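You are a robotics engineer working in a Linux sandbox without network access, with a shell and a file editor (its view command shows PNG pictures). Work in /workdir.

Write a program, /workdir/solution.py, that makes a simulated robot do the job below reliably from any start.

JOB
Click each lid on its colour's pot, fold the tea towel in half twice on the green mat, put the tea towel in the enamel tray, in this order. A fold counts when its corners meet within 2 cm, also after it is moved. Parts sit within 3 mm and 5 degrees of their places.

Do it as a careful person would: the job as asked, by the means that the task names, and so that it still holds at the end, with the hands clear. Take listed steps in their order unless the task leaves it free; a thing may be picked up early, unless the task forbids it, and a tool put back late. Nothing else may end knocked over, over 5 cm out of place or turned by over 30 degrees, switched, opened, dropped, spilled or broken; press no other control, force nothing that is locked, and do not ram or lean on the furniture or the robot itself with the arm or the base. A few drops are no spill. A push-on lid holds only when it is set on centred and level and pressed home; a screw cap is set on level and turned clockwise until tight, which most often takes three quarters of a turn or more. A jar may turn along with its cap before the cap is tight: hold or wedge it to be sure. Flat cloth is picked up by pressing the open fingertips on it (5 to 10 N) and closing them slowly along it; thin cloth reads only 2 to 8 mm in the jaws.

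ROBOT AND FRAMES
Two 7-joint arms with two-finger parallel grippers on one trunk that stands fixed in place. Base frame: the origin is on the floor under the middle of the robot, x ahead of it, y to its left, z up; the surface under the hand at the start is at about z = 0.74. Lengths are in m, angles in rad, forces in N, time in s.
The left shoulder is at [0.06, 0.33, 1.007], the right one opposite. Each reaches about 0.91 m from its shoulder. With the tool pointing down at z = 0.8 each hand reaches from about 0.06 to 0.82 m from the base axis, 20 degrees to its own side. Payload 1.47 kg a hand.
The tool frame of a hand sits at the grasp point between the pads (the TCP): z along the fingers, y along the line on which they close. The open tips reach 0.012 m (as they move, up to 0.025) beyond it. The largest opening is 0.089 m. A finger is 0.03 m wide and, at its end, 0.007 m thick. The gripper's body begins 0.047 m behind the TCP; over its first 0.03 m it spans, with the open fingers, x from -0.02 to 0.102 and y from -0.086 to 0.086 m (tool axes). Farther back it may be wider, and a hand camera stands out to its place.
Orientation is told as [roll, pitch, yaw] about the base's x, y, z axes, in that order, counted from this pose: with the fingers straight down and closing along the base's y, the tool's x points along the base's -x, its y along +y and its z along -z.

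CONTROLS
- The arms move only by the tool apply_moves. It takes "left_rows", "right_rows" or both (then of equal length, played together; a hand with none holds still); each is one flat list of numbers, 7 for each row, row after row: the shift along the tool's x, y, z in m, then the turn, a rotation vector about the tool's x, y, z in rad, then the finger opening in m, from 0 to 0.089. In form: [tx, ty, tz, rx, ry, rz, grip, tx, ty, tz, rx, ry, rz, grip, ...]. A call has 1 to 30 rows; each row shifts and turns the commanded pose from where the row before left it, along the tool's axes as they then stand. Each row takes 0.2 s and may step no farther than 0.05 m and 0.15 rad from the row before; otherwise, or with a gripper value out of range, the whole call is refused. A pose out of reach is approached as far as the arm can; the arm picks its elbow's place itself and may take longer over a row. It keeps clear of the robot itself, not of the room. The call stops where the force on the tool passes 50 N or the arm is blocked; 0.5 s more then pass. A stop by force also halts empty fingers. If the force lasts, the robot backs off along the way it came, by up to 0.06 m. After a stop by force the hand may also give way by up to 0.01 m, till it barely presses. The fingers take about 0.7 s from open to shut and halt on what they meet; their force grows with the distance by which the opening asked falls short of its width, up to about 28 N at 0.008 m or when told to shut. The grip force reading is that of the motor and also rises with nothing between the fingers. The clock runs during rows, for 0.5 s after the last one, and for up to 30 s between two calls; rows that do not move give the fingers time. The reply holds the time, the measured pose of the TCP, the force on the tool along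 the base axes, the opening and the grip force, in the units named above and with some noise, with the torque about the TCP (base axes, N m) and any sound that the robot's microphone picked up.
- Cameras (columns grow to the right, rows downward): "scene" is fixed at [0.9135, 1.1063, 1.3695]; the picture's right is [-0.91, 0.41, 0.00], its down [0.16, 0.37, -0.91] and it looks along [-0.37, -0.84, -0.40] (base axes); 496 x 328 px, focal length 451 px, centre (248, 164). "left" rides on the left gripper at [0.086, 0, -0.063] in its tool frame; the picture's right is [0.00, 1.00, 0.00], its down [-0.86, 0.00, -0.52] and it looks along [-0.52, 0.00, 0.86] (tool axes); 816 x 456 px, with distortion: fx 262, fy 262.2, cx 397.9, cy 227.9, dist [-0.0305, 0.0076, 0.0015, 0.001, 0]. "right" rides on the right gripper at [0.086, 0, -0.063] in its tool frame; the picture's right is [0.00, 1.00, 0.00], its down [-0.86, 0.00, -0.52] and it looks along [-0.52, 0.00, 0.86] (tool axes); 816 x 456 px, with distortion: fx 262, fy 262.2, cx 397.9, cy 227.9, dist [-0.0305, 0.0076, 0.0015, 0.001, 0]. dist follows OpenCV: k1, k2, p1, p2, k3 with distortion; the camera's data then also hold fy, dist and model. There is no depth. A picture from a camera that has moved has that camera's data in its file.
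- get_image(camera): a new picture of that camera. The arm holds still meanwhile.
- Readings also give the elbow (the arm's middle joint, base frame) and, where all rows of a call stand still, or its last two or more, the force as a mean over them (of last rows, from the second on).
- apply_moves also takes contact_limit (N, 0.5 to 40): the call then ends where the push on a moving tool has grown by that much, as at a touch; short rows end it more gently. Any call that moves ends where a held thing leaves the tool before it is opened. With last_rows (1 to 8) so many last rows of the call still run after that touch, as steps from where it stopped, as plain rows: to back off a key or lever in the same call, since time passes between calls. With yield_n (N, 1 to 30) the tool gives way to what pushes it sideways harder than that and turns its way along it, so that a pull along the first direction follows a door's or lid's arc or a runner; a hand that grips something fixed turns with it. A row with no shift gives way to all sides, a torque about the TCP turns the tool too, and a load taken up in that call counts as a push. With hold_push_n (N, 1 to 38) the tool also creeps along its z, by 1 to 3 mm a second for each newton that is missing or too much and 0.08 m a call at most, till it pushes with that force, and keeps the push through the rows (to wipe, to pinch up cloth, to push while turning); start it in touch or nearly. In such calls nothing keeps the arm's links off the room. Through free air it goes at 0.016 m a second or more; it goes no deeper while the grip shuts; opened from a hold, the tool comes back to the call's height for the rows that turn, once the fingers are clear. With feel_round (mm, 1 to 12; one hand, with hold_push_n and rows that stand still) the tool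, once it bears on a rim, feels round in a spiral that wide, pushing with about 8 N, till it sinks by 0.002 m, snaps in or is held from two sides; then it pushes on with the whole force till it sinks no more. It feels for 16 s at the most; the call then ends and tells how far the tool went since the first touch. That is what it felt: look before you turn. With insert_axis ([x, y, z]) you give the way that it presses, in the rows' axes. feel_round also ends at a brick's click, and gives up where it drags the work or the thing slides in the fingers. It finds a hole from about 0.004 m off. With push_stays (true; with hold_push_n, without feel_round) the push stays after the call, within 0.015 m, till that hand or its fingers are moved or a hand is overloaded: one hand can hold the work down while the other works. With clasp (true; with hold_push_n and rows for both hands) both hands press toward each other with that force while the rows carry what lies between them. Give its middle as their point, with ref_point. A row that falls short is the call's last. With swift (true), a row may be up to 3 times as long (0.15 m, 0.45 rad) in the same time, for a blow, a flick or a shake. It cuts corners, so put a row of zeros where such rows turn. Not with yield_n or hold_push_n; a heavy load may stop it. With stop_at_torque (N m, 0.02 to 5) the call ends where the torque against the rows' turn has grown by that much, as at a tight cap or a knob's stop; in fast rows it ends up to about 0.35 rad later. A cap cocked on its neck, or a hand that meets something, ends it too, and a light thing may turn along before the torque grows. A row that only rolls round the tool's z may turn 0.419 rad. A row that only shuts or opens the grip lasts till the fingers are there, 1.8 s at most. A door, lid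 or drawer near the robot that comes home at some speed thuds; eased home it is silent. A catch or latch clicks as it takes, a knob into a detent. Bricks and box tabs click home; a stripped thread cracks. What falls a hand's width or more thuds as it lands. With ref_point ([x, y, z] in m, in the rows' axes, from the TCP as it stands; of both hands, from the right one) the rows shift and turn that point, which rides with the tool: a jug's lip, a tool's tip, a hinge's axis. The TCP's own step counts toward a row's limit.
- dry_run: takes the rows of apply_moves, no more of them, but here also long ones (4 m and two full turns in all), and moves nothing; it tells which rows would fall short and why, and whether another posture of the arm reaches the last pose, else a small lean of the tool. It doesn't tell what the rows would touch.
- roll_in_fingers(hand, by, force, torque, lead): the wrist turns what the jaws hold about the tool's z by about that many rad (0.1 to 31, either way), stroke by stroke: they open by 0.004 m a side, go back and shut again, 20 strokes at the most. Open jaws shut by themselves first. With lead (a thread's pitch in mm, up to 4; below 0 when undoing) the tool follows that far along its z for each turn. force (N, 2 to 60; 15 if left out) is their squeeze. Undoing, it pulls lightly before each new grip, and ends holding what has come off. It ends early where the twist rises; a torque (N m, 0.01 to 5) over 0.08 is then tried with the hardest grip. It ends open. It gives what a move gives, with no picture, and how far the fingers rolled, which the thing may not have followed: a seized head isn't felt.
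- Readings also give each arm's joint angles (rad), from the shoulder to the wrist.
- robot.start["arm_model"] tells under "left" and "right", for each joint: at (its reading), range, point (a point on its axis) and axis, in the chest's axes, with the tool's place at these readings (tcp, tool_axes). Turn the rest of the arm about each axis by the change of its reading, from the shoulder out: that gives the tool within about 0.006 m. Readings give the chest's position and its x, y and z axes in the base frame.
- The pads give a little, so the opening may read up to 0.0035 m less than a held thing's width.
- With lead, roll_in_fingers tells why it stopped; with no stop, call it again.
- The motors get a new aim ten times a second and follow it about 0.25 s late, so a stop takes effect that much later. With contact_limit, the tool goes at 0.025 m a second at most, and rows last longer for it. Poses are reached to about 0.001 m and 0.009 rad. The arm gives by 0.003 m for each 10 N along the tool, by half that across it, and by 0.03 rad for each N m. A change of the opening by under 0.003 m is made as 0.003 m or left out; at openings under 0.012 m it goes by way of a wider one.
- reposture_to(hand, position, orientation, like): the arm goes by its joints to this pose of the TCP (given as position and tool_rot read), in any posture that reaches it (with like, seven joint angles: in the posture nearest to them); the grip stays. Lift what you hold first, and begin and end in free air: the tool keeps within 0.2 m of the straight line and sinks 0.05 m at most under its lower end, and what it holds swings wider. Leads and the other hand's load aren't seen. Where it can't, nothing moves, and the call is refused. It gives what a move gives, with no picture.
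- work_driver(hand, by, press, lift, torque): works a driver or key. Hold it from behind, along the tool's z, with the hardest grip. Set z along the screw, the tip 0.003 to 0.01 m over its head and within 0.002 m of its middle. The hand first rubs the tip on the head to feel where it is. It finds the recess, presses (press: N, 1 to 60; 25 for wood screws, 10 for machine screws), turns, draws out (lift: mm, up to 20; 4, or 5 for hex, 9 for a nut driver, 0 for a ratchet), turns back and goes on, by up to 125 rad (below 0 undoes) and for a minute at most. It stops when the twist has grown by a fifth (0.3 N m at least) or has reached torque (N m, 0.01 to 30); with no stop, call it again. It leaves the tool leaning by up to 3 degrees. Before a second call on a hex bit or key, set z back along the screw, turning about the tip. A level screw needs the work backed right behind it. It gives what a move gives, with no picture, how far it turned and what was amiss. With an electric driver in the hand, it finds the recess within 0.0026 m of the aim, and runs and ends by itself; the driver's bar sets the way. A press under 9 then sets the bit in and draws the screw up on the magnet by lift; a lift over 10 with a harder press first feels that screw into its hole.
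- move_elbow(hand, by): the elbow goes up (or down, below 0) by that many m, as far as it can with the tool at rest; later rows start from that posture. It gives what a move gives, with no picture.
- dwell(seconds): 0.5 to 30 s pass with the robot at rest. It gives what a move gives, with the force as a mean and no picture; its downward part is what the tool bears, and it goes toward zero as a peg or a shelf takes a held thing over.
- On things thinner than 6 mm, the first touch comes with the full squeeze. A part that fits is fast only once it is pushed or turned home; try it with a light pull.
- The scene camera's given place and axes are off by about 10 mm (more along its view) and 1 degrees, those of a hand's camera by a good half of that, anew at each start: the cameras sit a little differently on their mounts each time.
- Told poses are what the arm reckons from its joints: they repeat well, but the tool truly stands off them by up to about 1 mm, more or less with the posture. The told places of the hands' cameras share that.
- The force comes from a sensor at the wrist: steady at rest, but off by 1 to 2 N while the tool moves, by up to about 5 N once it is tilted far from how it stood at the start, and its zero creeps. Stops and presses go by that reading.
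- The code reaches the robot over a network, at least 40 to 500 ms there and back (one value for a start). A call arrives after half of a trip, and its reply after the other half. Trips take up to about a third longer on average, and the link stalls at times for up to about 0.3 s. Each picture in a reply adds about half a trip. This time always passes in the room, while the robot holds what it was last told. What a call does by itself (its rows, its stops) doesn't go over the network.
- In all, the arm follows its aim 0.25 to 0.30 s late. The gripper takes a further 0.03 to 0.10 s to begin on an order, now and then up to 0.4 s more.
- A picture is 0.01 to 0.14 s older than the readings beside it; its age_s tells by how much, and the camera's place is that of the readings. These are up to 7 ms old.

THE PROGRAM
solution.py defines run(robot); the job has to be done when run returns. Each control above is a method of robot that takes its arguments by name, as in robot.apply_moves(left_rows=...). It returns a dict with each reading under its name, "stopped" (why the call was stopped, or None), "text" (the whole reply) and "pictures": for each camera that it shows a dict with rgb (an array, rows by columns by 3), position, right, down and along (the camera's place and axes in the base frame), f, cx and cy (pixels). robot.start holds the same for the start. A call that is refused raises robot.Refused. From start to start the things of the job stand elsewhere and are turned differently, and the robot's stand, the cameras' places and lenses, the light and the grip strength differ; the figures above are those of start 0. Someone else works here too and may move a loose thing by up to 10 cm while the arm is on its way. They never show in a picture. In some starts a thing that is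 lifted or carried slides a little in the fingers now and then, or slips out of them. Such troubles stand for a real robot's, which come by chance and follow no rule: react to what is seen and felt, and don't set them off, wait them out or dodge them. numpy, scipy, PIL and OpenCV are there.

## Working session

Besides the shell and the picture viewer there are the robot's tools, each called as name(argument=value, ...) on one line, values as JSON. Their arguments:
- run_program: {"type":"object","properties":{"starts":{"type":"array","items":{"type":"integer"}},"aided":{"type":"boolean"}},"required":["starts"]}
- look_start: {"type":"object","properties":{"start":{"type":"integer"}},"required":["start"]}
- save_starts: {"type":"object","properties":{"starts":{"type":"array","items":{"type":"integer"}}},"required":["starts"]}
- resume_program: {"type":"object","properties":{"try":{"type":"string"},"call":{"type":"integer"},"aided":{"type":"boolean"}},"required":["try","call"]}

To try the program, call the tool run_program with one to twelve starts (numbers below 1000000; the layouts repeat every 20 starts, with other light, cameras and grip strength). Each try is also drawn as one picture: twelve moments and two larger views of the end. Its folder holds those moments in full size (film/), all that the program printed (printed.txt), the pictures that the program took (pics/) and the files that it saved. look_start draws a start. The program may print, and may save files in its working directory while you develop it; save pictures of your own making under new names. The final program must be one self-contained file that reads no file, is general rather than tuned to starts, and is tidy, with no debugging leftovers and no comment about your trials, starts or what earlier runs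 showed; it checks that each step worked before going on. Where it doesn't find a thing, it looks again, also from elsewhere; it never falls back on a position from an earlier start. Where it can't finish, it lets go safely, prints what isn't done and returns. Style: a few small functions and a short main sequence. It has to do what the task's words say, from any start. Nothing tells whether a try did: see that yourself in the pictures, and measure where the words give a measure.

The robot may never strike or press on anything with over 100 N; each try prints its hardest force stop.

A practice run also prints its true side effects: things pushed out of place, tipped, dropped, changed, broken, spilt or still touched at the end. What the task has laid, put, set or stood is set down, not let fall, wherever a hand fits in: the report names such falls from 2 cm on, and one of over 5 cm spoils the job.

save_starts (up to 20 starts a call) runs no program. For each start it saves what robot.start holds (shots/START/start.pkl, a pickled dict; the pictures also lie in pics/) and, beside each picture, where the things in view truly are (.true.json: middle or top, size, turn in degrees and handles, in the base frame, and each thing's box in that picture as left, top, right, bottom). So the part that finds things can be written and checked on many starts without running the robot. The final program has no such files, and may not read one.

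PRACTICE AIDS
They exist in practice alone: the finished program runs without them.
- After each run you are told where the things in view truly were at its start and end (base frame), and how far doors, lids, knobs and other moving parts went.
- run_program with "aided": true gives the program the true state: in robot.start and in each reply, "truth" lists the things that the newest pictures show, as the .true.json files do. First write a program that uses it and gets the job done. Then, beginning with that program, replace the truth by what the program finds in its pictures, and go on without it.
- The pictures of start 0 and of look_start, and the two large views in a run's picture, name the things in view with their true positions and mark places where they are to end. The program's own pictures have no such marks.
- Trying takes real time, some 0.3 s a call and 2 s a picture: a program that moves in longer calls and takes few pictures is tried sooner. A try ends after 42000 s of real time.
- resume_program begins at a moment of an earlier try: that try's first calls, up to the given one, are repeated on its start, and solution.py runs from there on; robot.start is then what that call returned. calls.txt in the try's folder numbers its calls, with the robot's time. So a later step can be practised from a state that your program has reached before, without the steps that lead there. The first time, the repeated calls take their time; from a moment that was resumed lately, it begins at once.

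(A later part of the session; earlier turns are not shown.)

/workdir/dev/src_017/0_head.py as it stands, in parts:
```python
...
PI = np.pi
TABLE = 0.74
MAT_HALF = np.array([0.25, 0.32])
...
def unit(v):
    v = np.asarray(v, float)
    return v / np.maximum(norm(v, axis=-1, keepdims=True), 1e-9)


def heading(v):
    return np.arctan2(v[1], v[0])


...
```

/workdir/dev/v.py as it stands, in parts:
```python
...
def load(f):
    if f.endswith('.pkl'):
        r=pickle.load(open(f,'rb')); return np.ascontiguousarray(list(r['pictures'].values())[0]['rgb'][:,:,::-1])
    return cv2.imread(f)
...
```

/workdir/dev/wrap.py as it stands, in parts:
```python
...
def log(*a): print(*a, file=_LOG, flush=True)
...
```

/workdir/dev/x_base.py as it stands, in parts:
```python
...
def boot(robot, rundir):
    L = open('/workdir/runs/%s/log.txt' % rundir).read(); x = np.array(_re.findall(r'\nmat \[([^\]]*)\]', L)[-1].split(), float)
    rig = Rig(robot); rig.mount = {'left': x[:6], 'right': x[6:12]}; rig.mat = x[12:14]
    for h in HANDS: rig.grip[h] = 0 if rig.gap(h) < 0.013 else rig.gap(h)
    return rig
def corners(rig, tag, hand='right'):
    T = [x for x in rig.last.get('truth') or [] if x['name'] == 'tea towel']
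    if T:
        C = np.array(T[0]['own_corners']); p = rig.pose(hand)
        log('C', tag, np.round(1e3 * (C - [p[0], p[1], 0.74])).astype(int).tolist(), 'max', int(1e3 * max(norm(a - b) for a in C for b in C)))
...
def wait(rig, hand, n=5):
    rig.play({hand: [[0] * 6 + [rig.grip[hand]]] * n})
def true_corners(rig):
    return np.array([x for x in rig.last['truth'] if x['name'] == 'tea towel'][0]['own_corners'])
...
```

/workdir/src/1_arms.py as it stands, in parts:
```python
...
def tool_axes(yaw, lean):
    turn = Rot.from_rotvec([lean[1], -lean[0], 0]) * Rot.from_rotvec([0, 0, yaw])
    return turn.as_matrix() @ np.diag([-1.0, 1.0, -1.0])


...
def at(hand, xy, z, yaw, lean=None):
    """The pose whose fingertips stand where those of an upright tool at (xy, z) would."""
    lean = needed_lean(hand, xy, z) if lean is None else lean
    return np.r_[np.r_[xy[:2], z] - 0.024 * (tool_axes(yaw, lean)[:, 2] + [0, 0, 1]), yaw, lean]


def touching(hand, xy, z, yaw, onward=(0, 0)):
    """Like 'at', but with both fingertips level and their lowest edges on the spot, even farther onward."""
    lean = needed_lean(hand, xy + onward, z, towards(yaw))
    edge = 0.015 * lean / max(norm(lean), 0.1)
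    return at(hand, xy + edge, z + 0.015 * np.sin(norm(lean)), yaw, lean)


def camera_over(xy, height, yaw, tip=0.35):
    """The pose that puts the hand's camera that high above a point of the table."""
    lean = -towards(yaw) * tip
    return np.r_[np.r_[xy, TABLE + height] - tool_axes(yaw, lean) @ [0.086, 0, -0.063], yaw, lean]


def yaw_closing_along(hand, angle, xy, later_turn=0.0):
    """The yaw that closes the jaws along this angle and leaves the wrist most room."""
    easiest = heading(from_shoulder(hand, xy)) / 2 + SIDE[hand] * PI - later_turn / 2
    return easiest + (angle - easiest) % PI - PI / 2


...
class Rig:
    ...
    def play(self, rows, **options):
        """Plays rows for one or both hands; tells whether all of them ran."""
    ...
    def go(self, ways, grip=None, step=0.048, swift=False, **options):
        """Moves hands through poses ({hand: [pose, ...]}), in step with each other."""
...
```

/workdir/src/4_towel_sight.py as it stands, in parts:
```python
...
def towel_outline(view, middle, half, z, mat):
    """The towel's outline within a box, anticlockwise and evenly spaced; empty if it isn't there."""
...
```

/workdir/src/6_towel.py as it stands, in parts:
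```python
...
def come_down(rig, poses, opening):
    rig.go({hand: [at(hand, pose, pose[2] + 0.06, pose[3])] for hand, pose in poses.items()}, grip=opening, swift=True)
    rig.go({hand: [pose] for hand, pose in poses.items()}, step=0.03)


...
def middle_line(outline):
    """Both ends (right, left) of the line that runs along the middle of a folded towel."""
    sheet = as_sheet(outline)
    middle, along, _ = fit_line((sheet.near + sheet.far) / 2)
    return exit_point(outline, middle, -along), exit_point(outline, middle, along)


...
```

```bash
cd /workdir; cat dev/x_base.py dev/x1.py dev/xmk.sh dev/mk.sh dev/m_towel.py dev/wrap.py dev/lg.sh dev/sum.sh; ls dev runs
```

```text
import re as _re, os as _os
def boot(robot, rundir):
    L = open('/workdir/runs/%s/log.txt' % rundir).read(); x = np.array(_re.findall(r'\nmat \[([^\]]*)\]', L)[-1].split(), float)
    rig = Rig(robot); rig.mount = {'left': x[:6], 'right': x[6:12]}; rig.mat = x[12:14]
    for h in HANDS: rig.grip[h] = 0 if rig.gap(h) < 0.013 else rig.gap(h)
    return rig
def corners(rig, tag, hand='right'):
    T = [x for x in rig.last.get('truth') or [] if x['name'] == 'tea towel']
    if T:
        C = np.array(T[0]['own_corners']); p = rig.pose(hand)
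        log('C', tag, np.round(1e3 * (C - [p[0], p[1], 0.74])).astype(int).tolist(), 'max', int(1e3 * max(norm(a - b) for a in C for b in C)))
def variant(n):
    for k in range(n):
        try: _os.mkdir('/workdir/dev/lock/%d' % k); return k
        except FileExistsError: pass
    return n - 1
def wait(rig, hand, n=5):
    rig.play({hand: [[0] * 6 + [rig.grip[hand]]] * n})
def true_corners(rig):
    return np.array([x for x in rig.last['truth'] if x['name'] == 'tea towel'][0]['own_corners'])
def narrow(rig, hand, start, end, force, bias=np.zeros(2), n=8):
    pose = rig.pose(hand)
    gaps = np.r_[[start] * 3, np.linspace(start, end, n + 1)[1:], end]
    path = np.c_[np.outer(gaps / 2, bias), -0.0115 * (gaps / 0.085) ** 3] @ tool_axes(pose[3], pose[4:])
    path[1::2, 0] += 0.0002
    rig.grip[hand] = end
    rig.play({hand: np.c_[np.diff(path, axis=0), np.zeros((len(gaps) - 1, 3)), gaps[1:]]}, hold_push_n=force)
def square_up(rig, hand, tip, inward, depth, ends, floor=TABLE, force=4):
    yaw = yaw_closing_along(hand, heading(across(inward)), tip)
    come_down(rig, {hand: touching(hand, tip + (depth - 0.015) * inward, floor + 0.018, yaw)}, 0.085)
    gap = 0.085
    for end in ends:
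        narrow(rig, hand, gap, end, force, n=max(2, int((gap - end) / 0.005))); gap = end; corners(rig, 'narrowed %.3f' % end, hand)
    rig.go({hand: [rig.pose(hand) + [0, 0, 0.002, 0, 0, 0], rig.pose(hand) + [0, 0, 0.05, 0, 0, 0]]}, grip=gap + 0.008)
    corners(rig, 'squared', hand)
def slide(rig, hand, xy, yaw, shift, floor=TABLE, force=4, opening=0.06):
    come_down(rig, {hand: touching(hand, xy, floor + 0.03, yaw)}, opening)
    pose = rig.pose(hand); n = int(norm(shift) / 0.003) + 1
    step = np.r_[shift / n, 0] @ tool_axes(pose[3], pose[4:])
    rig.play({hand: [[0.0002 * (-1) ** k, 0, 0, 0, 0, 0, opening] for k in range(4)] + [[*step, 0, 0, 0, opening]] * n}, hold_push_n=force)
    corners(rig, 'slid', hand)
    rig.go({hand: [rig.pose(hand) + [0, 0, 0.05, 0, 0, 0]]}); corners(rig, 'lifted', hand)
def fence(rig, hand, edge, inward, ends, floor=TABLE, force=5):
    """edge: point on the protruding end; the outer finger lands on it, the inner one stays."""
    yaw = yaw_closing_along(hand, heading(inward), edge)
    come_down(rig, {hand: touching(hand, edge + (0.0425 + 0.004) * inward, floor + 0.021, yaw)}, 0.085)
    gap = 0.085
    for end in ends:
        narrow(rig, hand, gap, end, force, bias=-inward, n=max(2, int((gap - end) / 0.005))); gap = end; corners(rig, 'fence %.3f' % end, hand)
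    rig.go({hand: [rig.pose(hand) + [0, 0, 0.05, 0, 0, 0]]}, step=0.02)
    corners(rig, 'fenced', hand)
def park(rig, hand):
    rig.go({hand: [at(hand, (0.35, 0.47 * SIDE[hand]), 1.05, SIDE[hand] * PI)]}, swift=True)
def run(robot):
    rig = boot(robot, '017_start17')
    view = rig.view('right'); outline = towel_outline(view, rig.mat, MAT_HALF + 0.1, TABLE + 0.003, rig.mat)
    right, left = middle_line(outline)
    C = true_corners(rig)
    middle, turn = np.array([C[:, 0].mean() + 0.047, C[:, 1].mean() + 0.0145]), PI / 2 - heading(left - right)
    yaw = yaw_closing_along('right', heading(left - right), middle, turn)
    pinch(rig, {'right': (middle, yaw)}, 0.082, 10)
    corners(rig, 'pinched')
    x = middle[0]; Y = rig.mat[1]
    def path(hand, yaw, *steps, step=0.048):
        rig.go({hand: [at(hand, (x, Y + y), TABLE + h, yaw) for y, h in steps]}, step=step)
    path('right', yaw + turn, (0.03, 0.07), (0.01, 0.28), (-0.15, 0.28)); wait(rig, 'right', 2); corners(rig, 'hang')
    path('right', yaw + turn, (-0.16, 0.25), (-0.04, 0.195), (0.17, 0.06), (0.2, 0.034)); corners(rig, 'land')
    let_go(rig, ['right']); corners(rig, 'released')
    look_at_mat(rig)
    C = true_corners(rig)[:, :2]
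    fence(rig, 'right', np.array([C[:, 0].mean() + 0.018, C[:, 1].min()]), np.array([0, 1.0]), (0.055, 0.046))
    outline, view = look_at_mat(rig); park(rig, 'right')
    s = as_sheet(outline); along = s.along
    fold = exit_point(outline, s.near[10] - 0.047 * across(along), along); log('fold', fold)
    lyaw = yaw_closing_along('left', heading(along), fold)
    come_down(rig, {'left': touching('left', fold - 0.024 * along, TABLE + 0.024, lyaw)}, 0.06)
    narrow(rig, 'left', 0.06, 0.014, 8, bias=-along * -1, n=9); corners(rig, 'swept', 'left')
    rig.grip['left'] = 0; rig.play({'left': [[0.0002 * (-1) ** k, 0, 0, 0, 0, 0, 0] for k in range(4)]}, hold_push_n=8); corners(rig, 'carry pinch', 'left')
    lyaw += PI / 2 - heading(along)
    path('left', lyaw, (0.17, 0.07), (0.1, 0.28), (-0.1, 0.28)); wait(rig, 'left', 2); corners(rig, 'hang', 'left')
    path('left', lyaw, (-0.1, 0.25), (-0.02, 0.2), (0.17, 0.06), (0.2, 0.034)); corners(rig, 'land', 'left')
    let_go(rig, ['left']); corners(rig, 'released', 'left')
    rig.go({'left': [at('left', (0.35, 0.3), 1.0, PI)]}, swift=True)
    look_at_mat(rig)
#!/bin/bash
cd /workdir; cat dev/x_base.py $1 > /tmp/x_main.py; dev/mk.sh /tmp/x_main.py "$2"
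#!/bin/bash
# usage: mk.sh main.py "traced names"
cd /workdir; { cat src/[0-6]_*.py; cat $1; echo "TRACE = '$2'.split()"; cat dev/wrap.py; } > solution.py; python3 -m pyflakes solution.py 2>/dev/null; python3 -c "import ast;ast.parse(open('/workdir/solution.py').read())"
def survey(rig):
    V = [(h, View(rig.robot.start['pictures'][h], np.zeros(6))) for h in HANDS]
    rig.go({'left': [at('left', (0.4, 0.33), 1.1, PI, np.array([0.2, 0]))], 'right': [at('right', (0.45, -0.22), 1.15, -PI, np.array([0.35, 0]))]}, swift=True)
    V += [(h, rig.view(h)) for h in HANDS]
    calibrate(rig, V)
    rack = rig.mat + [-0.18, 0.49]
    for l, r in ((at('left', rack + [0, -0.1], 0.95, PI / 2), camera_over(rig.mat + [-0.1, -0.05], 0.47, -PI / 2)),
                 (at('left', rack + [0, 0.08], 0.95, 1.5 * PI), camera_over(rig.mat + [-0.1, -0.1], 0.4, -1.5 * PI)),
                 (camera_over(rig.mat + [-0.03, 0.28], 0.45, PI), camera_over(rig.mat + [-0.05, -0.12], 0.45, -PI))):
        rig.go({'left': [l], 'right': [r]}, swift=True)
        V += [(h, rig.view(h)) for h in HANDS]
    calibrate(rig, V)
def run(robot):
    rig = Rig(robot)
    survey(rig)
    tangled = False
    for _ in range(1):
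        outline = spread(rig, tangled); tangled = True; s = as_sheet(outline); log('FLAT', round(s.length, 4), s.widths.round(3).tolist())
        if not fold_first(rig, outline): continue
        outline, view = look_at_mat(rig); s = as_sheet(outline)
        log('STRIP', round(s.length, 4), s.widths.round(3).tolist())
        if s.widths.max() > 0.21 or abs(s.length - LONG) > 0.04: continue
        if not fold_second(rig, outline): continue
        outline, view = look_at_mat(rig); s = as_sheet(outline)
        log('PACKET', round(s.length, 4), s.widths.round(3).tolist())
        if s.widths.max() > 0.22 or abs(s.length - LONG / 2) > 0.04: continue
        tray = rig.mat + [0.05, 0.49]
        carry(rig, outline, tray)
        rig.go({'left': [rig.nudged('left', z=0.1), camera_over(tray - [0.03, 0], 0.3, PI)]}, grip=OPEN, swift=True); rig.view('left')
        return


# ======== development wrapper
import pickle as _pickle, time as _time
_LOG = open('log.txt', 'w')
def log(*a): print(*a, file=_LOG, flush=True)
def _short(v):
    if isinstance(v, np.ndarray): return str(v.round(4).tolist()) if v.size < 13 else '<%s>' % (v.shape,)
    if isinstance(v, (float, np.floating)): return '%.4f' % v
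    if isinstance(v, dict): return '{' + ', '.join('%s: %s' % (k, _short(x)) for k, x in v.items()) + '}'
    if isinstance(v, (list, tuple)): return '(' + ', '.join(map(_short, v[:8])) + ')'
    if isinstance(v, (Rig, View)): return type(v).__name__
    return str(v)
def _towel(r):
    T = [x for x in r.get('truth') or [] if x['name'] == 'tea towel']
    if not T: return ''
    C = np.array(T[0]['own_corners'])
    return 'D%s Z%s' % ([int(1e3 * norm(C[i] - C[j])) for i, j in ((0, 3), (1, 2), (0, 1), (2, 3), (0, 2), (1, 3))], [int(round(1e3 * (z - 0.74))) for z in C[:, 2]])
class _Proxy:
    def __init__(s, robot): s._r = robot; s.start = robot.start; s.Refused = robot.Refused; s.n = 0; s.k = 0; s.rig = None
    def __getattr__(s, name):
        f = getattr(s._r, name)
        def call(**kw):
            t = _time.time(); r = f(**kw); s.k += 1
            if name == 'get_image':
                s.n += 1; _pickle.dump(r, open('shot%03d_%s.pkl' % (s.n, kw['camera']), 'wb'))
                T = [x for x in r.get('truth') or [] if x['name'] == 'tea towel']; extra = ''
                if T:
                    C = np.array(T[0]['own_corners'])
                    extra = '%s open %.2f d %s' % (C.tolist(), T[0]['lies_open'], [int(1e3 * norm(C[i] - C[j])) for i, j in ((0, 3), (1, 2), (0, 1), (2, 3), (0, 2), (1, 3))])
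                log('  #%d shot%03d_%s' % (s.k, s.n, kw['camera']), extra)
            else:
                hs = [h for h in HANDS if h + '_rows' in kw or kw.get('hand') == h]
                log('  #%d t=%.1f real %.0f' % (s.k, r['time_s'], _time.time() - t), *['%s %s %s F%s gap %.4f %s' % (h[0], r[h + '_position'], np.round(r[h + '_tool_rot'], 2).tolist(), r[h + '_wrist_force'], r[h + '_finger_gap'], r[h + '_gripper_force']) for h in hs],
                    {k: v for k, v in kw.items() if 'rows' not in k and k != 'swift'} or '', r['stopped'] or '', *[l for l in r['text'].split('\n') if 'heard' in l or 'short' in l or 'felt' in l or 'feel' in l], _towel(r))
            return r
        return call
def _trace(name):
    f = globals()[name]
    def g(*a, **kw):
        log('>', name, ', '.join(_short(x) for x in a if not isinstance(x, (Rig, View))))
        r = f(*a, **kw)
        log('<', name, _short(r))
        if name == 'calibrate': log('mat', np.r_[a[0].mount['left'], a[0].mount['right'], a[0].mat].round(4))
        return r
    globals()[name] = g
for _n in TRACE: _trace(_n)
_run = run
def run(robot):
    try: _run(_Proxy(robot))
    except Unfinished as e: log('UNFINISHED', e)
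    except Exception:
        import traceback; log(traceback.format_exc()); raise
#!/bin/bash
sed -E 's/ real [0-9]+//; s/stopped in row ([0-9]+) \([a-z ]+\): (.{30}).*D\[/STOP\1 \2 D[/; s/\[[-0-9.]+, [-0-9.]+, [-0-9.]+\] F/F/g' "$@" | cut -c1-230
#!/bin/bash
for d in "$@"; do echo "== $d"; sed -n '/^> spread/,$p' $d/log.txt | grep -E "hold_push|out of reach|left the tool|blocked|^> (drag|lay|fold|carry)|^< (pinch_l)|open [01]|^[A-Z]" | sed -E 's/\[\[.*\]\] //; s/ t=[0-9.]+ real [0-9]+//; s/\{.hold_push_n.: [0-9]+\}//; s/out of reach.*/OOR/; s/ \[[-0-9. ,]+\] \[[-0-9. ,]+\] F\[[-0-9. ,]+\] gap//g; s/> drag_out.*/> drag/; s/stopped in row.*/STOP/; s/_right//' | cut -c1-170 | tr '\n' '|' | sed -E 's/\|  #[0-9]+ shot/\n shot/g; s/\|  #[0-9]+//g'; echo; done
dev:
build.sh
cal0.py
crop.py
e1.py
e10.py
e2.py
e3.py
e4.py
e5.py
e6.py
e7.py
e8.py
e9.py
kin.py
lg.sh
lib0.py
lib1.py
lib2.py
lock
m_left.png
m_right.png
m_scene.png
m_towel.py
mk.sh
mont.py
rounds.py
sl.py
src_017
sum.sh
swap.py
t_cal.py
t_col.py
t_lid.py
t_pack.py
t_pair.py
t_tow.py
t_tow2.py
t_z.py
t_zoom.py
v.png
v.py
v1.png
v2.png
vis.py
vis2.py
vis3.py
wrap.py
x1.py
x_base.py
xmk.sh

runs:
002_start0
003_start1
003_start12
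003_start14
003_start17
003_start18
003_start4
003_start6
003_start9
004_start0
004_start14
004_start16
004_start3
004_start4
004_start5
005_start0
005_start13
005_start14
005_start17
006_start0
006_start1
006_start14
006_start17
006_start3
006_start9
007_start0
007_start1
007_start14
007_start17
007_start3
007_start9
008_start0
009_start0
010_start0
011_start0
012_start0
013_start0
014_start0
015_start0
016_start0
016_start1
016_start14
016_start17
016_start7
016_start9
017_start0
017_start1
017_start14
017_start17
017_start7
017_start9
018_start17
019_start17
020_start17
021_start17
022_start17
023_start17
024_start17
025_start17
026_start17
027_start17
028_start17
029_start17
030_start17
```

```bash
cd /workdir; tail -15 runs/021_start17/log.txt | dev/lg.sh; python3 - <<'E'
import pickle,glob
f=sorted(glob.glob('/workdir/runs/021_start17/shot*'))[-1]
r=pickle.load(open(f,'rb'))
for t in r['truth']:
    if t['name'] in('tea towel','enamel tray'): print(t)
E
cat dev/t_pack.py dev/v.py; ls runs/030_start17; cat runs/030_start17/printed.txt | tail -20
```

```text
    try: _run(_Proxy(robot))
         ~~~~^^^^^^^^^^^^^^^
  File "solution.py", line 708, in run
    carry(rig, fold, tray)
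    ~~~~~^^^^^^^^^^^^^^^^^
  File "solution.py", line 752, in g
    r = f(*a, **kw)
  File "solution.py", line 682, in carry
    come_down(rig, {'left': touching('left', fold, TABLE + 0.033, PI)}, 0.05)
                            ~~~~~~~~^^^^^^^^^^^^^^^^^^^^^^^^^^^^^^^^^
  File "solution.py", line 75, in touching
    lean = needed_lean(hand, xy + onward, z, towards(yaw))
                             ~~~^~~~~~~~
TypeError: unsupported operand type(s) for +: 'NoneType' and 'tuple'

{'name': 'tea towel', 'centre': [0.453, -0.203, 0.743], 'corners': [[0.375, 0.013, 0.743], [0.389, -0.422, 0.741], [0.536, -0.412, 0.756], [0.531, 0.011, 0.754]], 'top_z': 0.756, 'own_corners': [[0.375, 0.013, 0.743], [0.383, -0.413, 0.742], [0.389, -0.422, 0.741], [0.379, 0.01, 0.741]], 'lies_open': 0.51}
{'name': 'enamel tray', 'top': [0.5, 0.27, 0.753], 'size': [0.29, 0.224], 'yaw': -90.0}
{'name': 'enamel tray', 'centre': [0.5, 0.27, 0.761], 'size': [0.3, 0.235, 0.025], 'yaw': -90.0, 'tilt': 0, 'foot_top_z': [0.749, 0.774]}
import sys; sys.path.insert(0,'dev')
from t_pair import *
import pickle
def mount_of(d):
    L=open('runs/%s/log.txt'%d).read()
    m=re.findall(r'\nmat \[([^\]]*)\]',L)
    if not m: return mount_of('017_'+d.split('_')[1])
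    return np.array(m[-1].split(),float)
if __name__=='__main__':
  ims=[]
  for spec in sys.argv[2:]:
    d,n=spec.split(':'); f=glob.glob('runs/%s/shot%03d_*.pkl'%(d,int(n)))[0]; r=pickle.load(open(f,'rb')); h=list(r['pictures'])[0]
    x=mount_of(d); v=View(r['pictures'][h],x[:6] if h=='left' else x[6:12])
    T=[t for t in r['truth'] if t['name']=='tea towel'][0]; C=np.array(T['own_corners']); c=np.array(T['centre'])
    z=0.743 if c[1]<x[13]+0.32 else 0.756
    res=0.0005; lo=c[:2]-[0.11,0.14]; im=np.ascontiguousarray(v.read(v.rgb,grid(lo,lo+[0.22-1e-6,0.28-1e-6],res),z).astype(np.uint8)[::-1,::-1,::-1])
    H,W=im.shape[:2]; px=lambda p:(int(W-1-(p[1]-lo[1])/res),int(H-1-(p[0]-lo[0])/res))
    for k,q in enumerate(C):
        g=v.place[:2]+(q[:2]-v.place[:2])*(v.place[2]-z)/(v.place[2]-q[2]); cv2.circle(im,px(g),3,(255,0,255),1); cv2.putText(im,'%d:%d'%(k,(q[2]-z+0.003)*1000),(px(g)[0]+4,px(g)[1]+4),0,0.4,(255,0,0),1,cv2.LINE_AA)
    for k in range(0,W,20): cv2.line(im,(k,0),(k,12 if k%100==0 else 5),(255,255,255),1)
    cv2.putText(im,'%s top %d'%(spec,(T['top_z']-z+0.003)*1000),(4,H-6),0,0.5,(0,0,255),1,cv2.LINE_AA); ims.append(im)
  sheet(ims,int(sys.argv[1]),1.0)
import sys, pickle, cv2, numpy as np
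def load(f):
    if f.endswith('.pkl'):
        r=pickle.load(open(f,'rb')); return np.ascontiguousarray(list(r['pictures'].values())[0]['rgb'][:,:,::-1])
    return cv2.imread(f)
def sheet(ims,cols=2,sc=1.0,labels=None,out='/workdir/dev/v.png'):
    h=max(i.shape[0] for i in ims); w=max(i.shape[1] for i in ims); o=[]
    for k,i in enumerate(ims):
        c=np.zeros((h,w,3),np.uint8); c[:i.shape[0],:i.shape[1]]=i
        c=cv2.resize(c,None,fx=sc,fy=sc,interpolation=cv2.INTER_AREA if sc<1 else cv2.INTER_CUBIC)
        if labels: cv2.putText(c,labels[k],(4,14),0,0.45,(0,0,255),1,cv2.LINE_AA)
        o.append(c)
    while len(o)%cols: o.append(np.zeros_like(o[0]))
    cv2.imwrite(out,np.vstack([np.hstack(o[i:i+cols]) for i in range(0,len(o),cols)]))
if __name__=='__main__':
    fs=sys.argv[3:]
    sheet([load(f) for f in fs],int(sys.argv[1]),float(sys.argv[2]),[f.replace('runs/','').replace('.pkl','').replace('.png','') for f in fs])
calls.txt
film
film.png
log.txt
pics
printed.txt
shot001_right.pkl
shot002_right.pkl
shot003_right.pkl
shot004_right.pkl
solution.py
```

```bash
cd /workdir; cat >> dev/x_base.py <<'E'
def sweep(rig, hand, outward, gaps, force):
    """Pressed finger move; the finger on the outward side moves, the other stays."""
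    pose, gaps = rig.pose(hand), np.asarray(gaps, float)
    real = np.maximum(gaps, 0.005)
    path = np.c_[np.outer(real / 2, outward), -0.0115 * (real / 0.085) ** 3] @ tool_axes(pose[3], pose[4:])
    path[1::2, 0] += 0.0002
    rig.grip[hand] = gaps[-1]
    rig.play({hand: np.c_[np.diff(path, axis=0), np.zeros((len(gaps) - 1, 3)), gaps[1:]]}, hold_push_n=force)
def grab_end(rig, hand, edge, outward, floor, depth=0.06, force=7):
    opening = depth + 0.008
    yaw = yaw_closing_along(hand, heading(outward), edge)
    come_down(rig, {hand: touching(hand, edge + (opening / 2 - depth) * outward, floor + 0.029, yaw)}, opening)
    sweep(rig, hand, outward, [opening] * 4 + list(np.linspace(opening, 0.014, 11)[1:]) + [0] * 4, force)
    return yaw
def drop_end(rig, hand, outward, opening=0.075, force=6):
    sweep(rig, hand, outward, [0] * 4 + list(np.linspace(0.014, opening, 10)) + [opening], force)
    corners(rig, 'stroked', hand)
    rig.go({hand: [rig.pose(hand) + [0, 0, 0.04, 0, 0, 0]]})
E
cat > dev/x1.py <<'E'
def run(robot):
    rig = boot(robot, '017_start17')
    view = rig.view('right'); outline = towel_outline(view, rig.mat, MAT_HALF + 0.1, TABLE + 0.003, rig.mat)
    right, left = middle_line(outline); along = unit(left - right); log('ends', right, left)
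    rig.go({'right': [at('right', (0.3, -0.55), 0.97, -5.2, 0.6 * np.array([0.45, 0.89]))]}, swift=True)
    yaw = grab_end(rig, 'left', left, along, TABLE); corners(rig, 'grabbed', 'left')
    rig.view('left')
    x, Y = 0.47, rig.mat[1]
    def path(*steps, step=0.048, x=x):
        rig.go({'left': [at('left', (x, y), TABLE + 0.026 + h, yaw) for y, h in steps]}, step=step)
    y0 = rig.pose('left')[1]
    yaw += PI / 2 - heading(along)
    path((y0, 0.04), (y0 - 0.05, 0.25), (y0, 0.42), (Y + 0.27, 0.42)); wait(rig, 'left', 3); corners(rig, 'hang', 'left')
    rig.view('right'); rig.view('left')
    path((Y + 0.26, 0.385), (Y + 0.1, 0.29), (Y + 0.0, 0.23), (Y - 0.01, 0.17)); corners(rig, 'half', 'left')
    rig.view('right'); rig.view('left')
    R = true_corners(rig)[1:3].mean(0); log('R', R)
    y0, y1 = rig.pose('left')[1], R[1] - 0.0575
    x = R[0] + 0.078
    path((y0 + 0.5 * (y1 - y0), 0.11), (y0 + 0.85 * (y1 - y0), 0.045), (y1, 0.012), x=x, step=0.03); corners(rig, 'landed', 'left')
    rig.view('left')
    drop_end(rig, 'left', np.array([0, 1.0])); corners(rig, 'released', 'left')
    rig.go({'left': [camera_over([x, y1], 0.25, PI)]}, swift=True); rig.view('left'); rig.view('right')
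    C = true_corners(rig)
    if max(norm(a - b) for a in C for b in C) > 0.035: return
    yaw = grab_end(rig, 'left', np.array([x, C[:, 1].max()]), np.array([0, 1.0]), TABLE + 0.003); corners(rig, 'grabbed', 'left')
    y0 = rig.pose('left')[1]; tray = np.array([0.5, 0.27])
    path((y0, 0.04), (y0 - 0.02, 0.15), (y0, 0.23), x=x); path((tray[1] - 0.11, 0.22), x=tray[0]); corners(rig, 'hang', 'left')
    rig.view('right')
    path((tray[1] - 0.105, 0.18), (tray[1] + 0.02, 0.06), (tray[1] + 0.05, 0.025), x=tray[0], step=0.03); corners(rig, 'landed', 'left')
    drop_end(rig, 'left', np.array([0, 1.0])); corners(rig, 'released', 'left')
    rig.go({'left': [camera_over(tray, 0.27, PI)]}, swift=True); rig.view('left')
E
dev/xmk.sh dev/x1.py ""; sed -n 68,74p runs/021_start17/calls.txt
```

```text
68 168.9 s apply_moves
69 170.6 s apply_moves
70 172.2 s apply_moves
71 175.3 s apply_moves
72 175.7 s get_image
73 178.8 s apply_moves
74 180.3 s apply_moves
```

resume_program(try="021_start17", call=71, aided=true)

```text
start 17: the program ran to its end; ended at 210 s after 20 calls; force stops 0; side effects: none; picture: runs/031_start17/film.png
truly, at the start (base frame, m): pot lid middle [0.257, 0.208, 0.757], turned -90.0 degrees; pot lid middle [0.261, 0.44, 0.754], turned -105.0 degrees; pot lid middle [0.247, 0.117, 0.757], turned 129.0 degrees; pot lid middle [0.257, 0.27, 0.757], turned -90.0 degrees; pot lid middle [0.257, 0.332, 0.757], turned -90.0 degrees; tea towel middle [0.331, -0.399, 0.759], its own corners [[0.323, -0.362, 0.741], [0.451, -0.472, 0.743], [0.372, -0.424, 0.793], [0.21, -0.346, 0.741]], 25% lying open; green mat top [0.45, -0.22, 0.74], turned 90.0 degrees; enamel tray top [0.5, 0.27, 0.753], turned -90.0 degrees; drying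 rack middle [0.53, 0.615, 0.754], turned -90.0 degrees; enamel tray middle [0.5, 0.27, 0.761], turned -90.0 degrees
truly, at the end (base frame, m): pot lid middle [0.257, 0.208, 0.757], turned -90.0 degrees; pot lid middle [0.261, 0.44, 0.754], turned -105.0 degrees; pot lid middle [0.247, 0.117, 0.757], turned 129.0 degrees; pot lid middle [0.257, 0.27, 0.757], turned -90.0 degrees; pot lid middle [0.257, 0.332, 0.757], turned -90.0 degrees; tea towel middle [0.481, -0.08, 0.753], its own corners [[0.444, -0.008, 0.768], [0.433, -0.033, 0.741], [0.406, 0.065, 0.744], [0.444, -0.026, 0.769]], 25% lying open; green mat top [0.45, -0.22, 0.74], turned 90.0 degrees; enamel tray top [0.5, 0.27, 0.753], turned -90.0 degrees; enamel tray middle [0.5, 0.27, 0.761], turned -90.0 degrees; finger paint board middle [0.425, 0.27, 0.744], turned -90.0 degrees; finger paint set middle [0.335, 0.27, 0.769], turned -90.0 degrees
```

```bash
cd /workdir; dev/lg.sh runs/031_start17/log.txt; python3 dev/v.py 2 0.9 runs/031_start17/shot00[2-9]*.pkl
```

```text
  #1 shot001_right [[0.374, 0.021, 0.743], [0.376, -0.415, 0.741], [0.382, -0.421, 0.741], [0.379, 0.017, 0.741]] open 0.51 d [6, 8, 436, 438, 442, 432]
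ends [ 0.45169517 -0.41453228] [0.44968658 0.02124544]
  #2 t=179.0 r [0.2941, -0.5602, 0.9689] F[-0.9, -0.1, 0.3] gap 0.0888 0.0   D[6, 8, 436, 438, 442, 432] Z[3, 1, 1, 1]
  #3 t=180.9 l [0.4481, -0.0057, 0.8289] F[0.0, 0.1, -0.2] gap 0.0679 0.1   D[6, 8, 436, 438, 442, 432] Z[3, 1, 1, 1]
  #4 t=182.3 l [0.4504, -0.0045, 0.7691] F[0.1, -0.2, 0.1] gap 0.0679 0.2   D[6, 8, 436, 438, 442, 432] Z[3, 1, 1, 1]
  #5 t=186.7 l [0.4524, -0.0365, 0.7667] F[0.5, 1.3, 7.0] gap 0.0079 21.8 {'hold_push_n': 7}  D[13, 8, 419, 413, 424, 407] Z[1, 1, 1, 1]
C grabbed [[-44, 42, 1], [-77, -376, 1], [-71, -382, 1], [-52, 32, 1]] max 424
  #6 shot002_left [[0.408, 0.006, 0.741], [0.375, -0.412, 0.741], [0.381, -0.418, 0.741], [0.4, -0.005, 0.741]] open 0.46 d [13, 8, 419, 413, 424, 407]
  #7 t=191.4 l [0.4717, 0.0513, 1.1817] F[0.1, -0.3, -0.4] gap 0.0072 19.3   D[13, 27, 393, 416, 414, 395] Z[414, 24, 3, 417]
  #8 t=193.0 l [0.4717, 0.0512, 1.1818] F[0.0, -0.3, -0.6] gap 0.0072 18.5   D[15, 27, 391, 415, 411, 394] Z[414, 24, 3, 418]
C hang [[-49, 40, 414], [-59, 11, 24], [-42, 18, 3], [-58, 28, 418]] max 415
  #9 shot003_right [[0.423, 0.091, 1.154], [0.414, 0.05, 0.763], [0.431, 0.057, 0.743], [0.414, 0.08, 1.158]] open 0.06 d [14, 27, 393, 415, 412, 396]
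  #10 shot004_left [[0.423, 0.091, 1.154], [0.413, 0.057, 0.763], [0.431, 0.064, 0.743], [0.414, 0.079, 1.158]] open 0.06 d [15, 27, 392, 415, 411, 395]
  #11 t=197.3 l [0.4692, -0.2247, 0.9343] F[0.3, -0.1, -0.5] gap 0.0072 19.4   D[11, 96, 219, 298, 291, 226] Z[168, 1, 2, 168]
C half [[-44, 42, 168], [-37, 185, 1], [-47, 281, 2], [-51, 33, 168]] max 298
  #12 shot005_right [[0.426, -0.182, 0.908], [0.432, -0.04, 0.741], [0.422, 0.056, 0.742], [0.419, -0.192, 0.909]] open 0.23 d [12, 96, 219, 299, 290, 226]
  #13 shot006_left [[0.426, -0.182, 0.908], [0.432, -0.04, 0.741], [0.422, 0.056, 0.742], [0.418, -0.192, 0.909]] open 0.23 d [12, 96, 219, 299, 290, 226]
R [0.427  0.008  0.7415]
  #14 t=201.7 l [0.5054, -0.0495, 0.7796] F[0.3, -0.1, -0.1] gap 0.0076 19.6   D[16, 99, 37, 100, 85, 32] Z[27, 1, 3, 31]
C landed [[-57, 32, 27], [-73, 11, 1], [-85, 110, 3], [-61, 16, 31]] max 100
  #15 shot007_left [[0.448, -0.018, 0.767], [0.432, -0.039, 0.741], [0.42, 0.06, 0.743], [0.444, -0.033, 0.771]] open 0.23 d [16, 99, 37, 100, 86, 32]
  #16 t=206.2 l [0.5051, -0.0147, 0.7688] F[0.0, -0.1, -0.1] gap 0.0748 0.0 {'hold_push_n': 6}  D[18, 101, 38, 101, 85, 30] Z[28, 1, 4, 29]
C stroked [[-61, 7, 28], [-72, -18, 1], [-99, 80, 4], [-61, -11, 29]] max 101
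  #17 t=207.5 l [0.5049, -0.0141, 0.8078] F[0.0, 0.5, -0.1] gap 0.0748 0.1   D[18, 101, 38, 101, 85, 30] Z[28, 1, 4, 29]
C released [[-61, 6, 28], [-72, -19, 1], [-99, 79, 4], [-61, -12, 29]] max 101
  #18 t=208.7 l [0.451, -0.0455, 0.9003] F[1.9, 0.8, -0.1] gap 0.0748 0.1   D[18, 101, 38, 101, 85, 30] Z[28, 1, 4, 29]
  #19 shot008_left [[0.444, -0.008, 0.768], [0.433, -0.033, 0.741], [0.406, 0.065, 0.744], [0.444, -0.026, 0.769]] open 0.25 d [18, 101, 38, 101, 85, 30]
  #20 shot009_right [[0.444, -0.008, 0.768], [0.433, -0.033, 0.741], [0.406, 0.065, 0.744], [0.444, -0.026, 0.769]] open 0.25 d [18, 101, 38, 101, 85, 30]
```

View /workdir/dev/v.png

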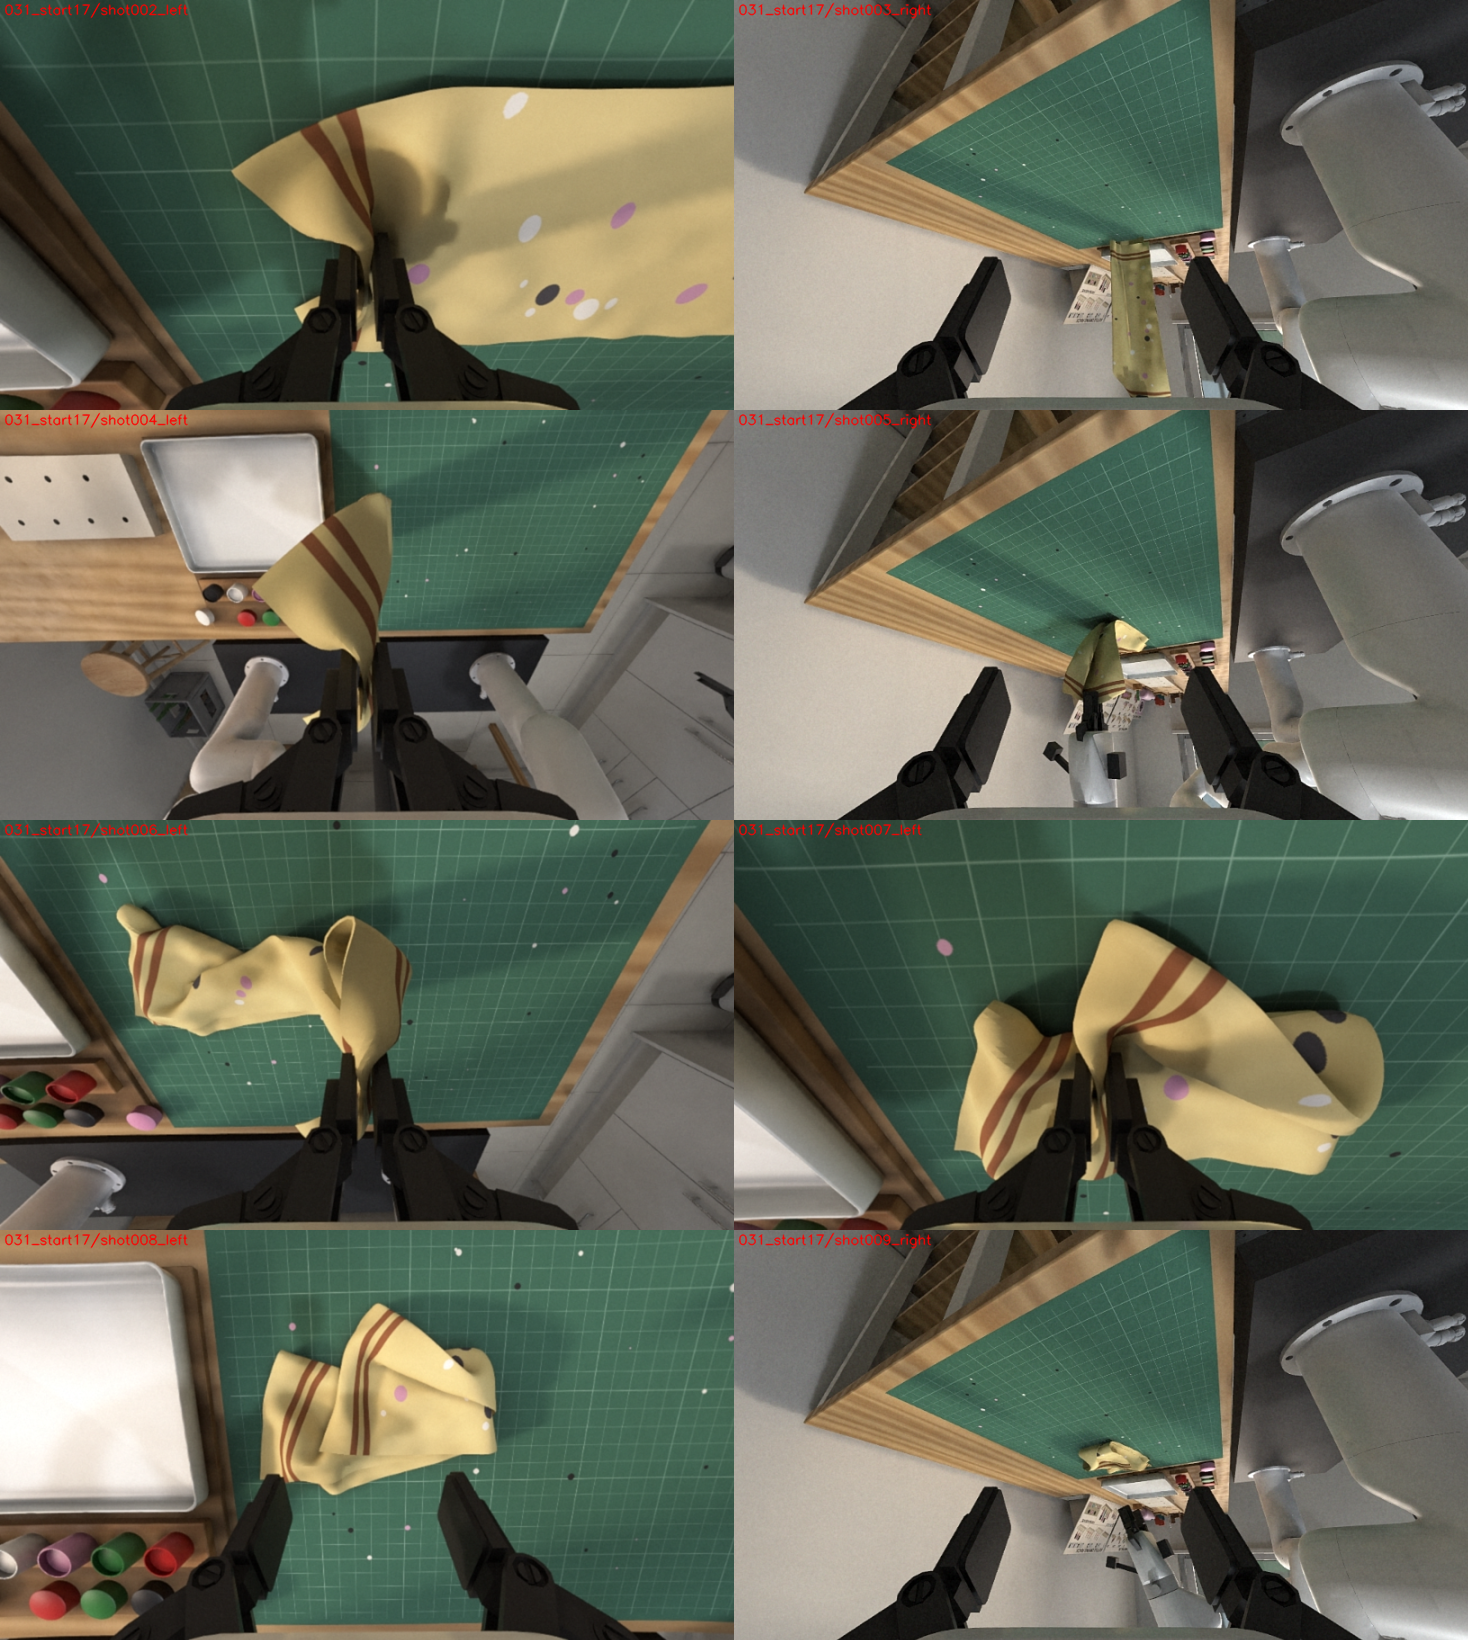

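```bash
cd /workdir; for r in 026 029; do echo == $r; dev/lg.sh runs/${r}_start17/log.txt | grep -E "^C|shot|hold_push" | cut -c1-200; done; ls runs/029_start17 runs/026_start17; cat runs/029_start17/calls.txt | tail -22
```

```text
== 026
  #1 shot001_right [[0.374, 0.021, 0.743], [0.376, -0.415, 0.741], [0.382, -0.421, 0.741], [0.379, 0.017, 0.741]] open 0.51 d [6, 8, 436, 438, 442, 432]
  #4 t=191.5 r [0.4523, -0.1956, 0.7668] F[-0.8, -1.0, 9.5] gap 0.0065 5.1 {'hold_push_n': 10}  D[5, 10, 366, 373, 375, 364] Z[3, 2, 1, 1]
  #9 shot002_right [[0.415, -0.122, 0.741], [0.397, -0.123, 0.741], [0.401, -0.14, 0.741], [0.426, -0.13, 0.741]] open 0.27 d [13, 17, 18, 26, 22, 29]
  #11 shot003_right [[0.415, -0.122, 0.741], [0.397, -0.123, 0.741], [0.401, -0.14, 0.741], [0.426, -0.13, 0.741]] open 0.27 d [13, 17, 18, 26, 22, 29]
  #17 t=224.7 l [0.4904, 0.036, 0.7681] F[0.4, 0.2, 9.5] gap 0.0115 28.0 {'hold_push_n': 10}  D[13, 21, 15, 22, 17, 28] Z[1, 2, 1, 2]
  #22 shot004_left [[0.425, 0.148, 0.754], [0.428, 0.228, 0.759], [0.448, 0.159, 0.757], [0.433, 0.143, 0.755]] open 0.28 d [9, 71, 80, 22, 25, 85]
== 029
  #1 shot001_right [[0.374, 0.021, 0.743], [0.376, -0.415, 0.741], [0.382, -0.421, 0.741], [0.379, 0.017, 0.741]] open 0.51 d [6, 8, 436, 438, 442, 432]
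  #4 t=188.4 r [0.4532, -0.2115, 0.7666] F[-0.5, 1.5, 9.8] gap 0.0032 28.2 {'hold_push_n': 10}  D[5, 26, 370, 392, 394, 368] Z[3, 1, 1, 1]
C pinched [[-75, 197, 3], [-74, -157, 1], [-60, -182, 1], [-70, 195, 1]] max 379
C hang [[-71, -1, 51], [-69, -26, 86], [-60, -25, 51], [-69, -9, 52]] max 43
C land [[-79, -195, 1], [-79, -168, 5], [-70, -203, 3], [-76, -196, 2]] max 36
C released [[-79, -193, 1], [-79, -166, 5], [-70, -201, 3], [-76, -195, 2]] max 36
  #12 shot002_right [[0.373, -0.211, 0.741], [0.373, -0.184, 0.745], [0.382, -0.219, 0.743], [0.376, -0.213, 0.742]] open 0.27 d [3, 36, 27, 8, 12, 29]
  #15 t=211.1 r [0.4447, -0.162, 0.7664] F[0.4, 1.5, 4.1] gap 0.0604 0.3 {'hold_push_n': 4}  D[3, 36, 27, 8, 12, 29] Z[1, 5, 2, 2]
C slid [[-75, -57, 1], [-75, -30, 5], [-66, -65, 2], [-72, -59, 2]] max 36
C lifted [[-73, -56, 1], [-73, -29, 5], [-64, -64, 3], [-70, -58, 2]] max 36
  #19 t=218.0 r [0.4429, -0.1687, 0.7663] F[0.5, 0.8, 4.3] gap 0.0600 0.6 {'hold_push_n': 4}  D[4, 36, 27, 8, 12, 29] Z[1, 5, 3, 2]
C slid [[-75, -59, 1], [-74, -32, 5], [-65, -67, 3], [-71, -61, 2]] max 36
C lifted [[-73, -58, 1], [-73, -31, 5], [-64, -66, 3], [-70, -59, 2]] max 36
  #22 shot003_right [[0.369, -0.228, 0.741], [0.369, -0.201, 0.745], [0.378, -0.236, 0.743], [0.372, -0.229, 0.742]] open 0.27 d [3, 36, 27, 9, 12, 28]
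  #25 t=235.4 l [0.4525, -0.0278, 0.7676] F[1.7, -0.3, 9.3] gap 0.0076 6.3 {'hold_push_n': 10}  D[4, 51, 42, 9, 13, 44] Z[1, 6, 3, 2]
C carry pinch [[-82, -182, 1], [-83, -140, 6], [-70, -190, 3], [-78, -184, 2]] max 51
C hang [[-49, 30, 38], [-44, -21, 92], [-29, -10, 35], [-53, 14, 39]] max 74
C land [[-61, 6, 37], [-44, -25, 93], [-29, -19, 36], [-57, -3, 38]] max 66
C released [[-56, 13, 1], [-38, -18, 1], [-20, -49, 1], [-51, -5, 1]] max 72
  #32 shot004_right [[0.394, -0.138, 0.741], [0.413, -0.169, 0.741], [0.431, -0.2, 0.741], [0.399, -0.156, 0.741]] open 0.18 d [18, 35, 36, 54, 72, 19]
runs/026_start17:
calls.txt
film
film.png
log.txt
pics
printed.txt
shot001_right.pkl
shot002_right.pkl
shot003_right.pkl
shot004_left.pkl
solution.py

runs/029_start17:
calls.txt
film
film.png
log.txt
pics
printed.txt
shot001_right.pkl
shot002_right.pkl
shot003_right.pkl
shot004_right.pkl
solution.py
82 203.4 s apply_moves
83 203.9 s get_image
84 207.0 s apply_moves
85 208.6 s apply_moves
86 211.1 s apply_moves
87 212.5 s apply_moves
88 213.7 s apply_moves
89 215.4 s apply_moves
90 218.0 s apply_moves
91 219.3 s apply_moves
92 221.5 s apply_moves
93 222.0 s get_image
94 224.2 s apply_moves
95 225.6 s apply_moves
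96 235.4 s apply_moves
97 237.8 s apply_moves
98 239.3 s apply_moves
99 240.5 s apply_moves
100 242.4 s apply_moves
101 243.9 s apply_moves
102 245.1 s apply_moves
103 245.6 s get_image
```

```bash
cd /workdir; python3 dev/t_pack.py 3 026_start17:2 029_start17:2 029_start17:1; cp dev/v.png dev/v1.png; sed -n '/^def run(robot):/,/^TRACE/p' runs/029_start17/solution.py | head -30; sed -n 72,82p runs/029_start17/calls.txt
```

```text
def run(robot):
    rig = boot(robot, '017_start17')
    view = rig.view('right'); outline = towel_outline(view, rig.mat, MAT_HALF + 0.1, TABLE + 0.003, rig.mat)
    right, left = middle_line(outline)
    C = true_corners(rig); log('ends', right, left, C[:, 1].mean())
    middle, turn = (right + left) / 2, PI / 2 - heading(left - right)
    middle[1] = C[:, 1].mean() - 0.0145
    yaw = yaw_closing_along('right', heading(left - right), middle, turn)
    if not pinch_middle(rig, middle, yaw): return
    corners(rig, 'pinched')
    x = middle[0]; Y = rig.mat[1]
    def path(hand, yaw, *steps, step=0.048):
        rig.go({hand: [at(hand, (x, Y + y), TABLE + h, yaw) for y, h in steps]}, step=step)
    path('right', yaw + turn, (0.01, 0.28), (-0.15, 0.28)); wait(rig, 'right', 2); corners(rig, 'hang')
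    path('right', yaw + turn, (-0.16, 0.25), (-0.04, 0.195), (0.17, 0.06), (0.2, 0.034)); corners(rig, 'land')
    let_go(rig, ['right']); corners(rig, 'released')
    look_at_mat(rig)
    for _ in range(2):
        C = true_corners(rig)[:, :2]; shift = C[[0, 3]].mean(0) - C[[1, 2]].mean(0); log('shift', shift)
        if norm(shift) < 0.009: break
        slide(rig, 'right', C[[1, 2]].mean(0) + [0.07, 0.05], -PI / 2 - PI, shift)
    outline, view = look_at_mat(rig)
    right, left = middle_line(outline); log('ends', right, left)
    along = unit(left - right); lyaw = yaw_closing_along('left', heading(along), left)
    pinch(rig, {'left': (left - 0.028 * along, lyaw)}, 0.07, 10); corners(rig, 'carry pinch', 'left')
    lyaw += PI / 2 - heading(along)
    path('left', lyaw, (0.19, 0.07), (0.1, 0.28), (-0.1, 0.28)); wait(rig, 'left', 2); corners(rig, 'hang', 'left')
    path('left', lyaw, (-0.1, 0.25), (-0.02, 0.2), (0.17, 0.06), (0.2, 0.034)); corners(rig, 'land', 'left')
    let_go(rig, ['left']); corners(rig, 'released', 'left')
    look_at_mat(rig)
72 175.7 s get_image
73 178.8 s apply_moves
74 180.3 s apply_moves
75 188.4 s apply_moves
76 189.7 s apply_moves
77 192.6 s apply_moves
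78 193.9 s apply_moves
79 197.1 s apply_moves
80 198.9 s apply_moves
81 200.5 s apply_moves
82 203.4 s apply_moves
```

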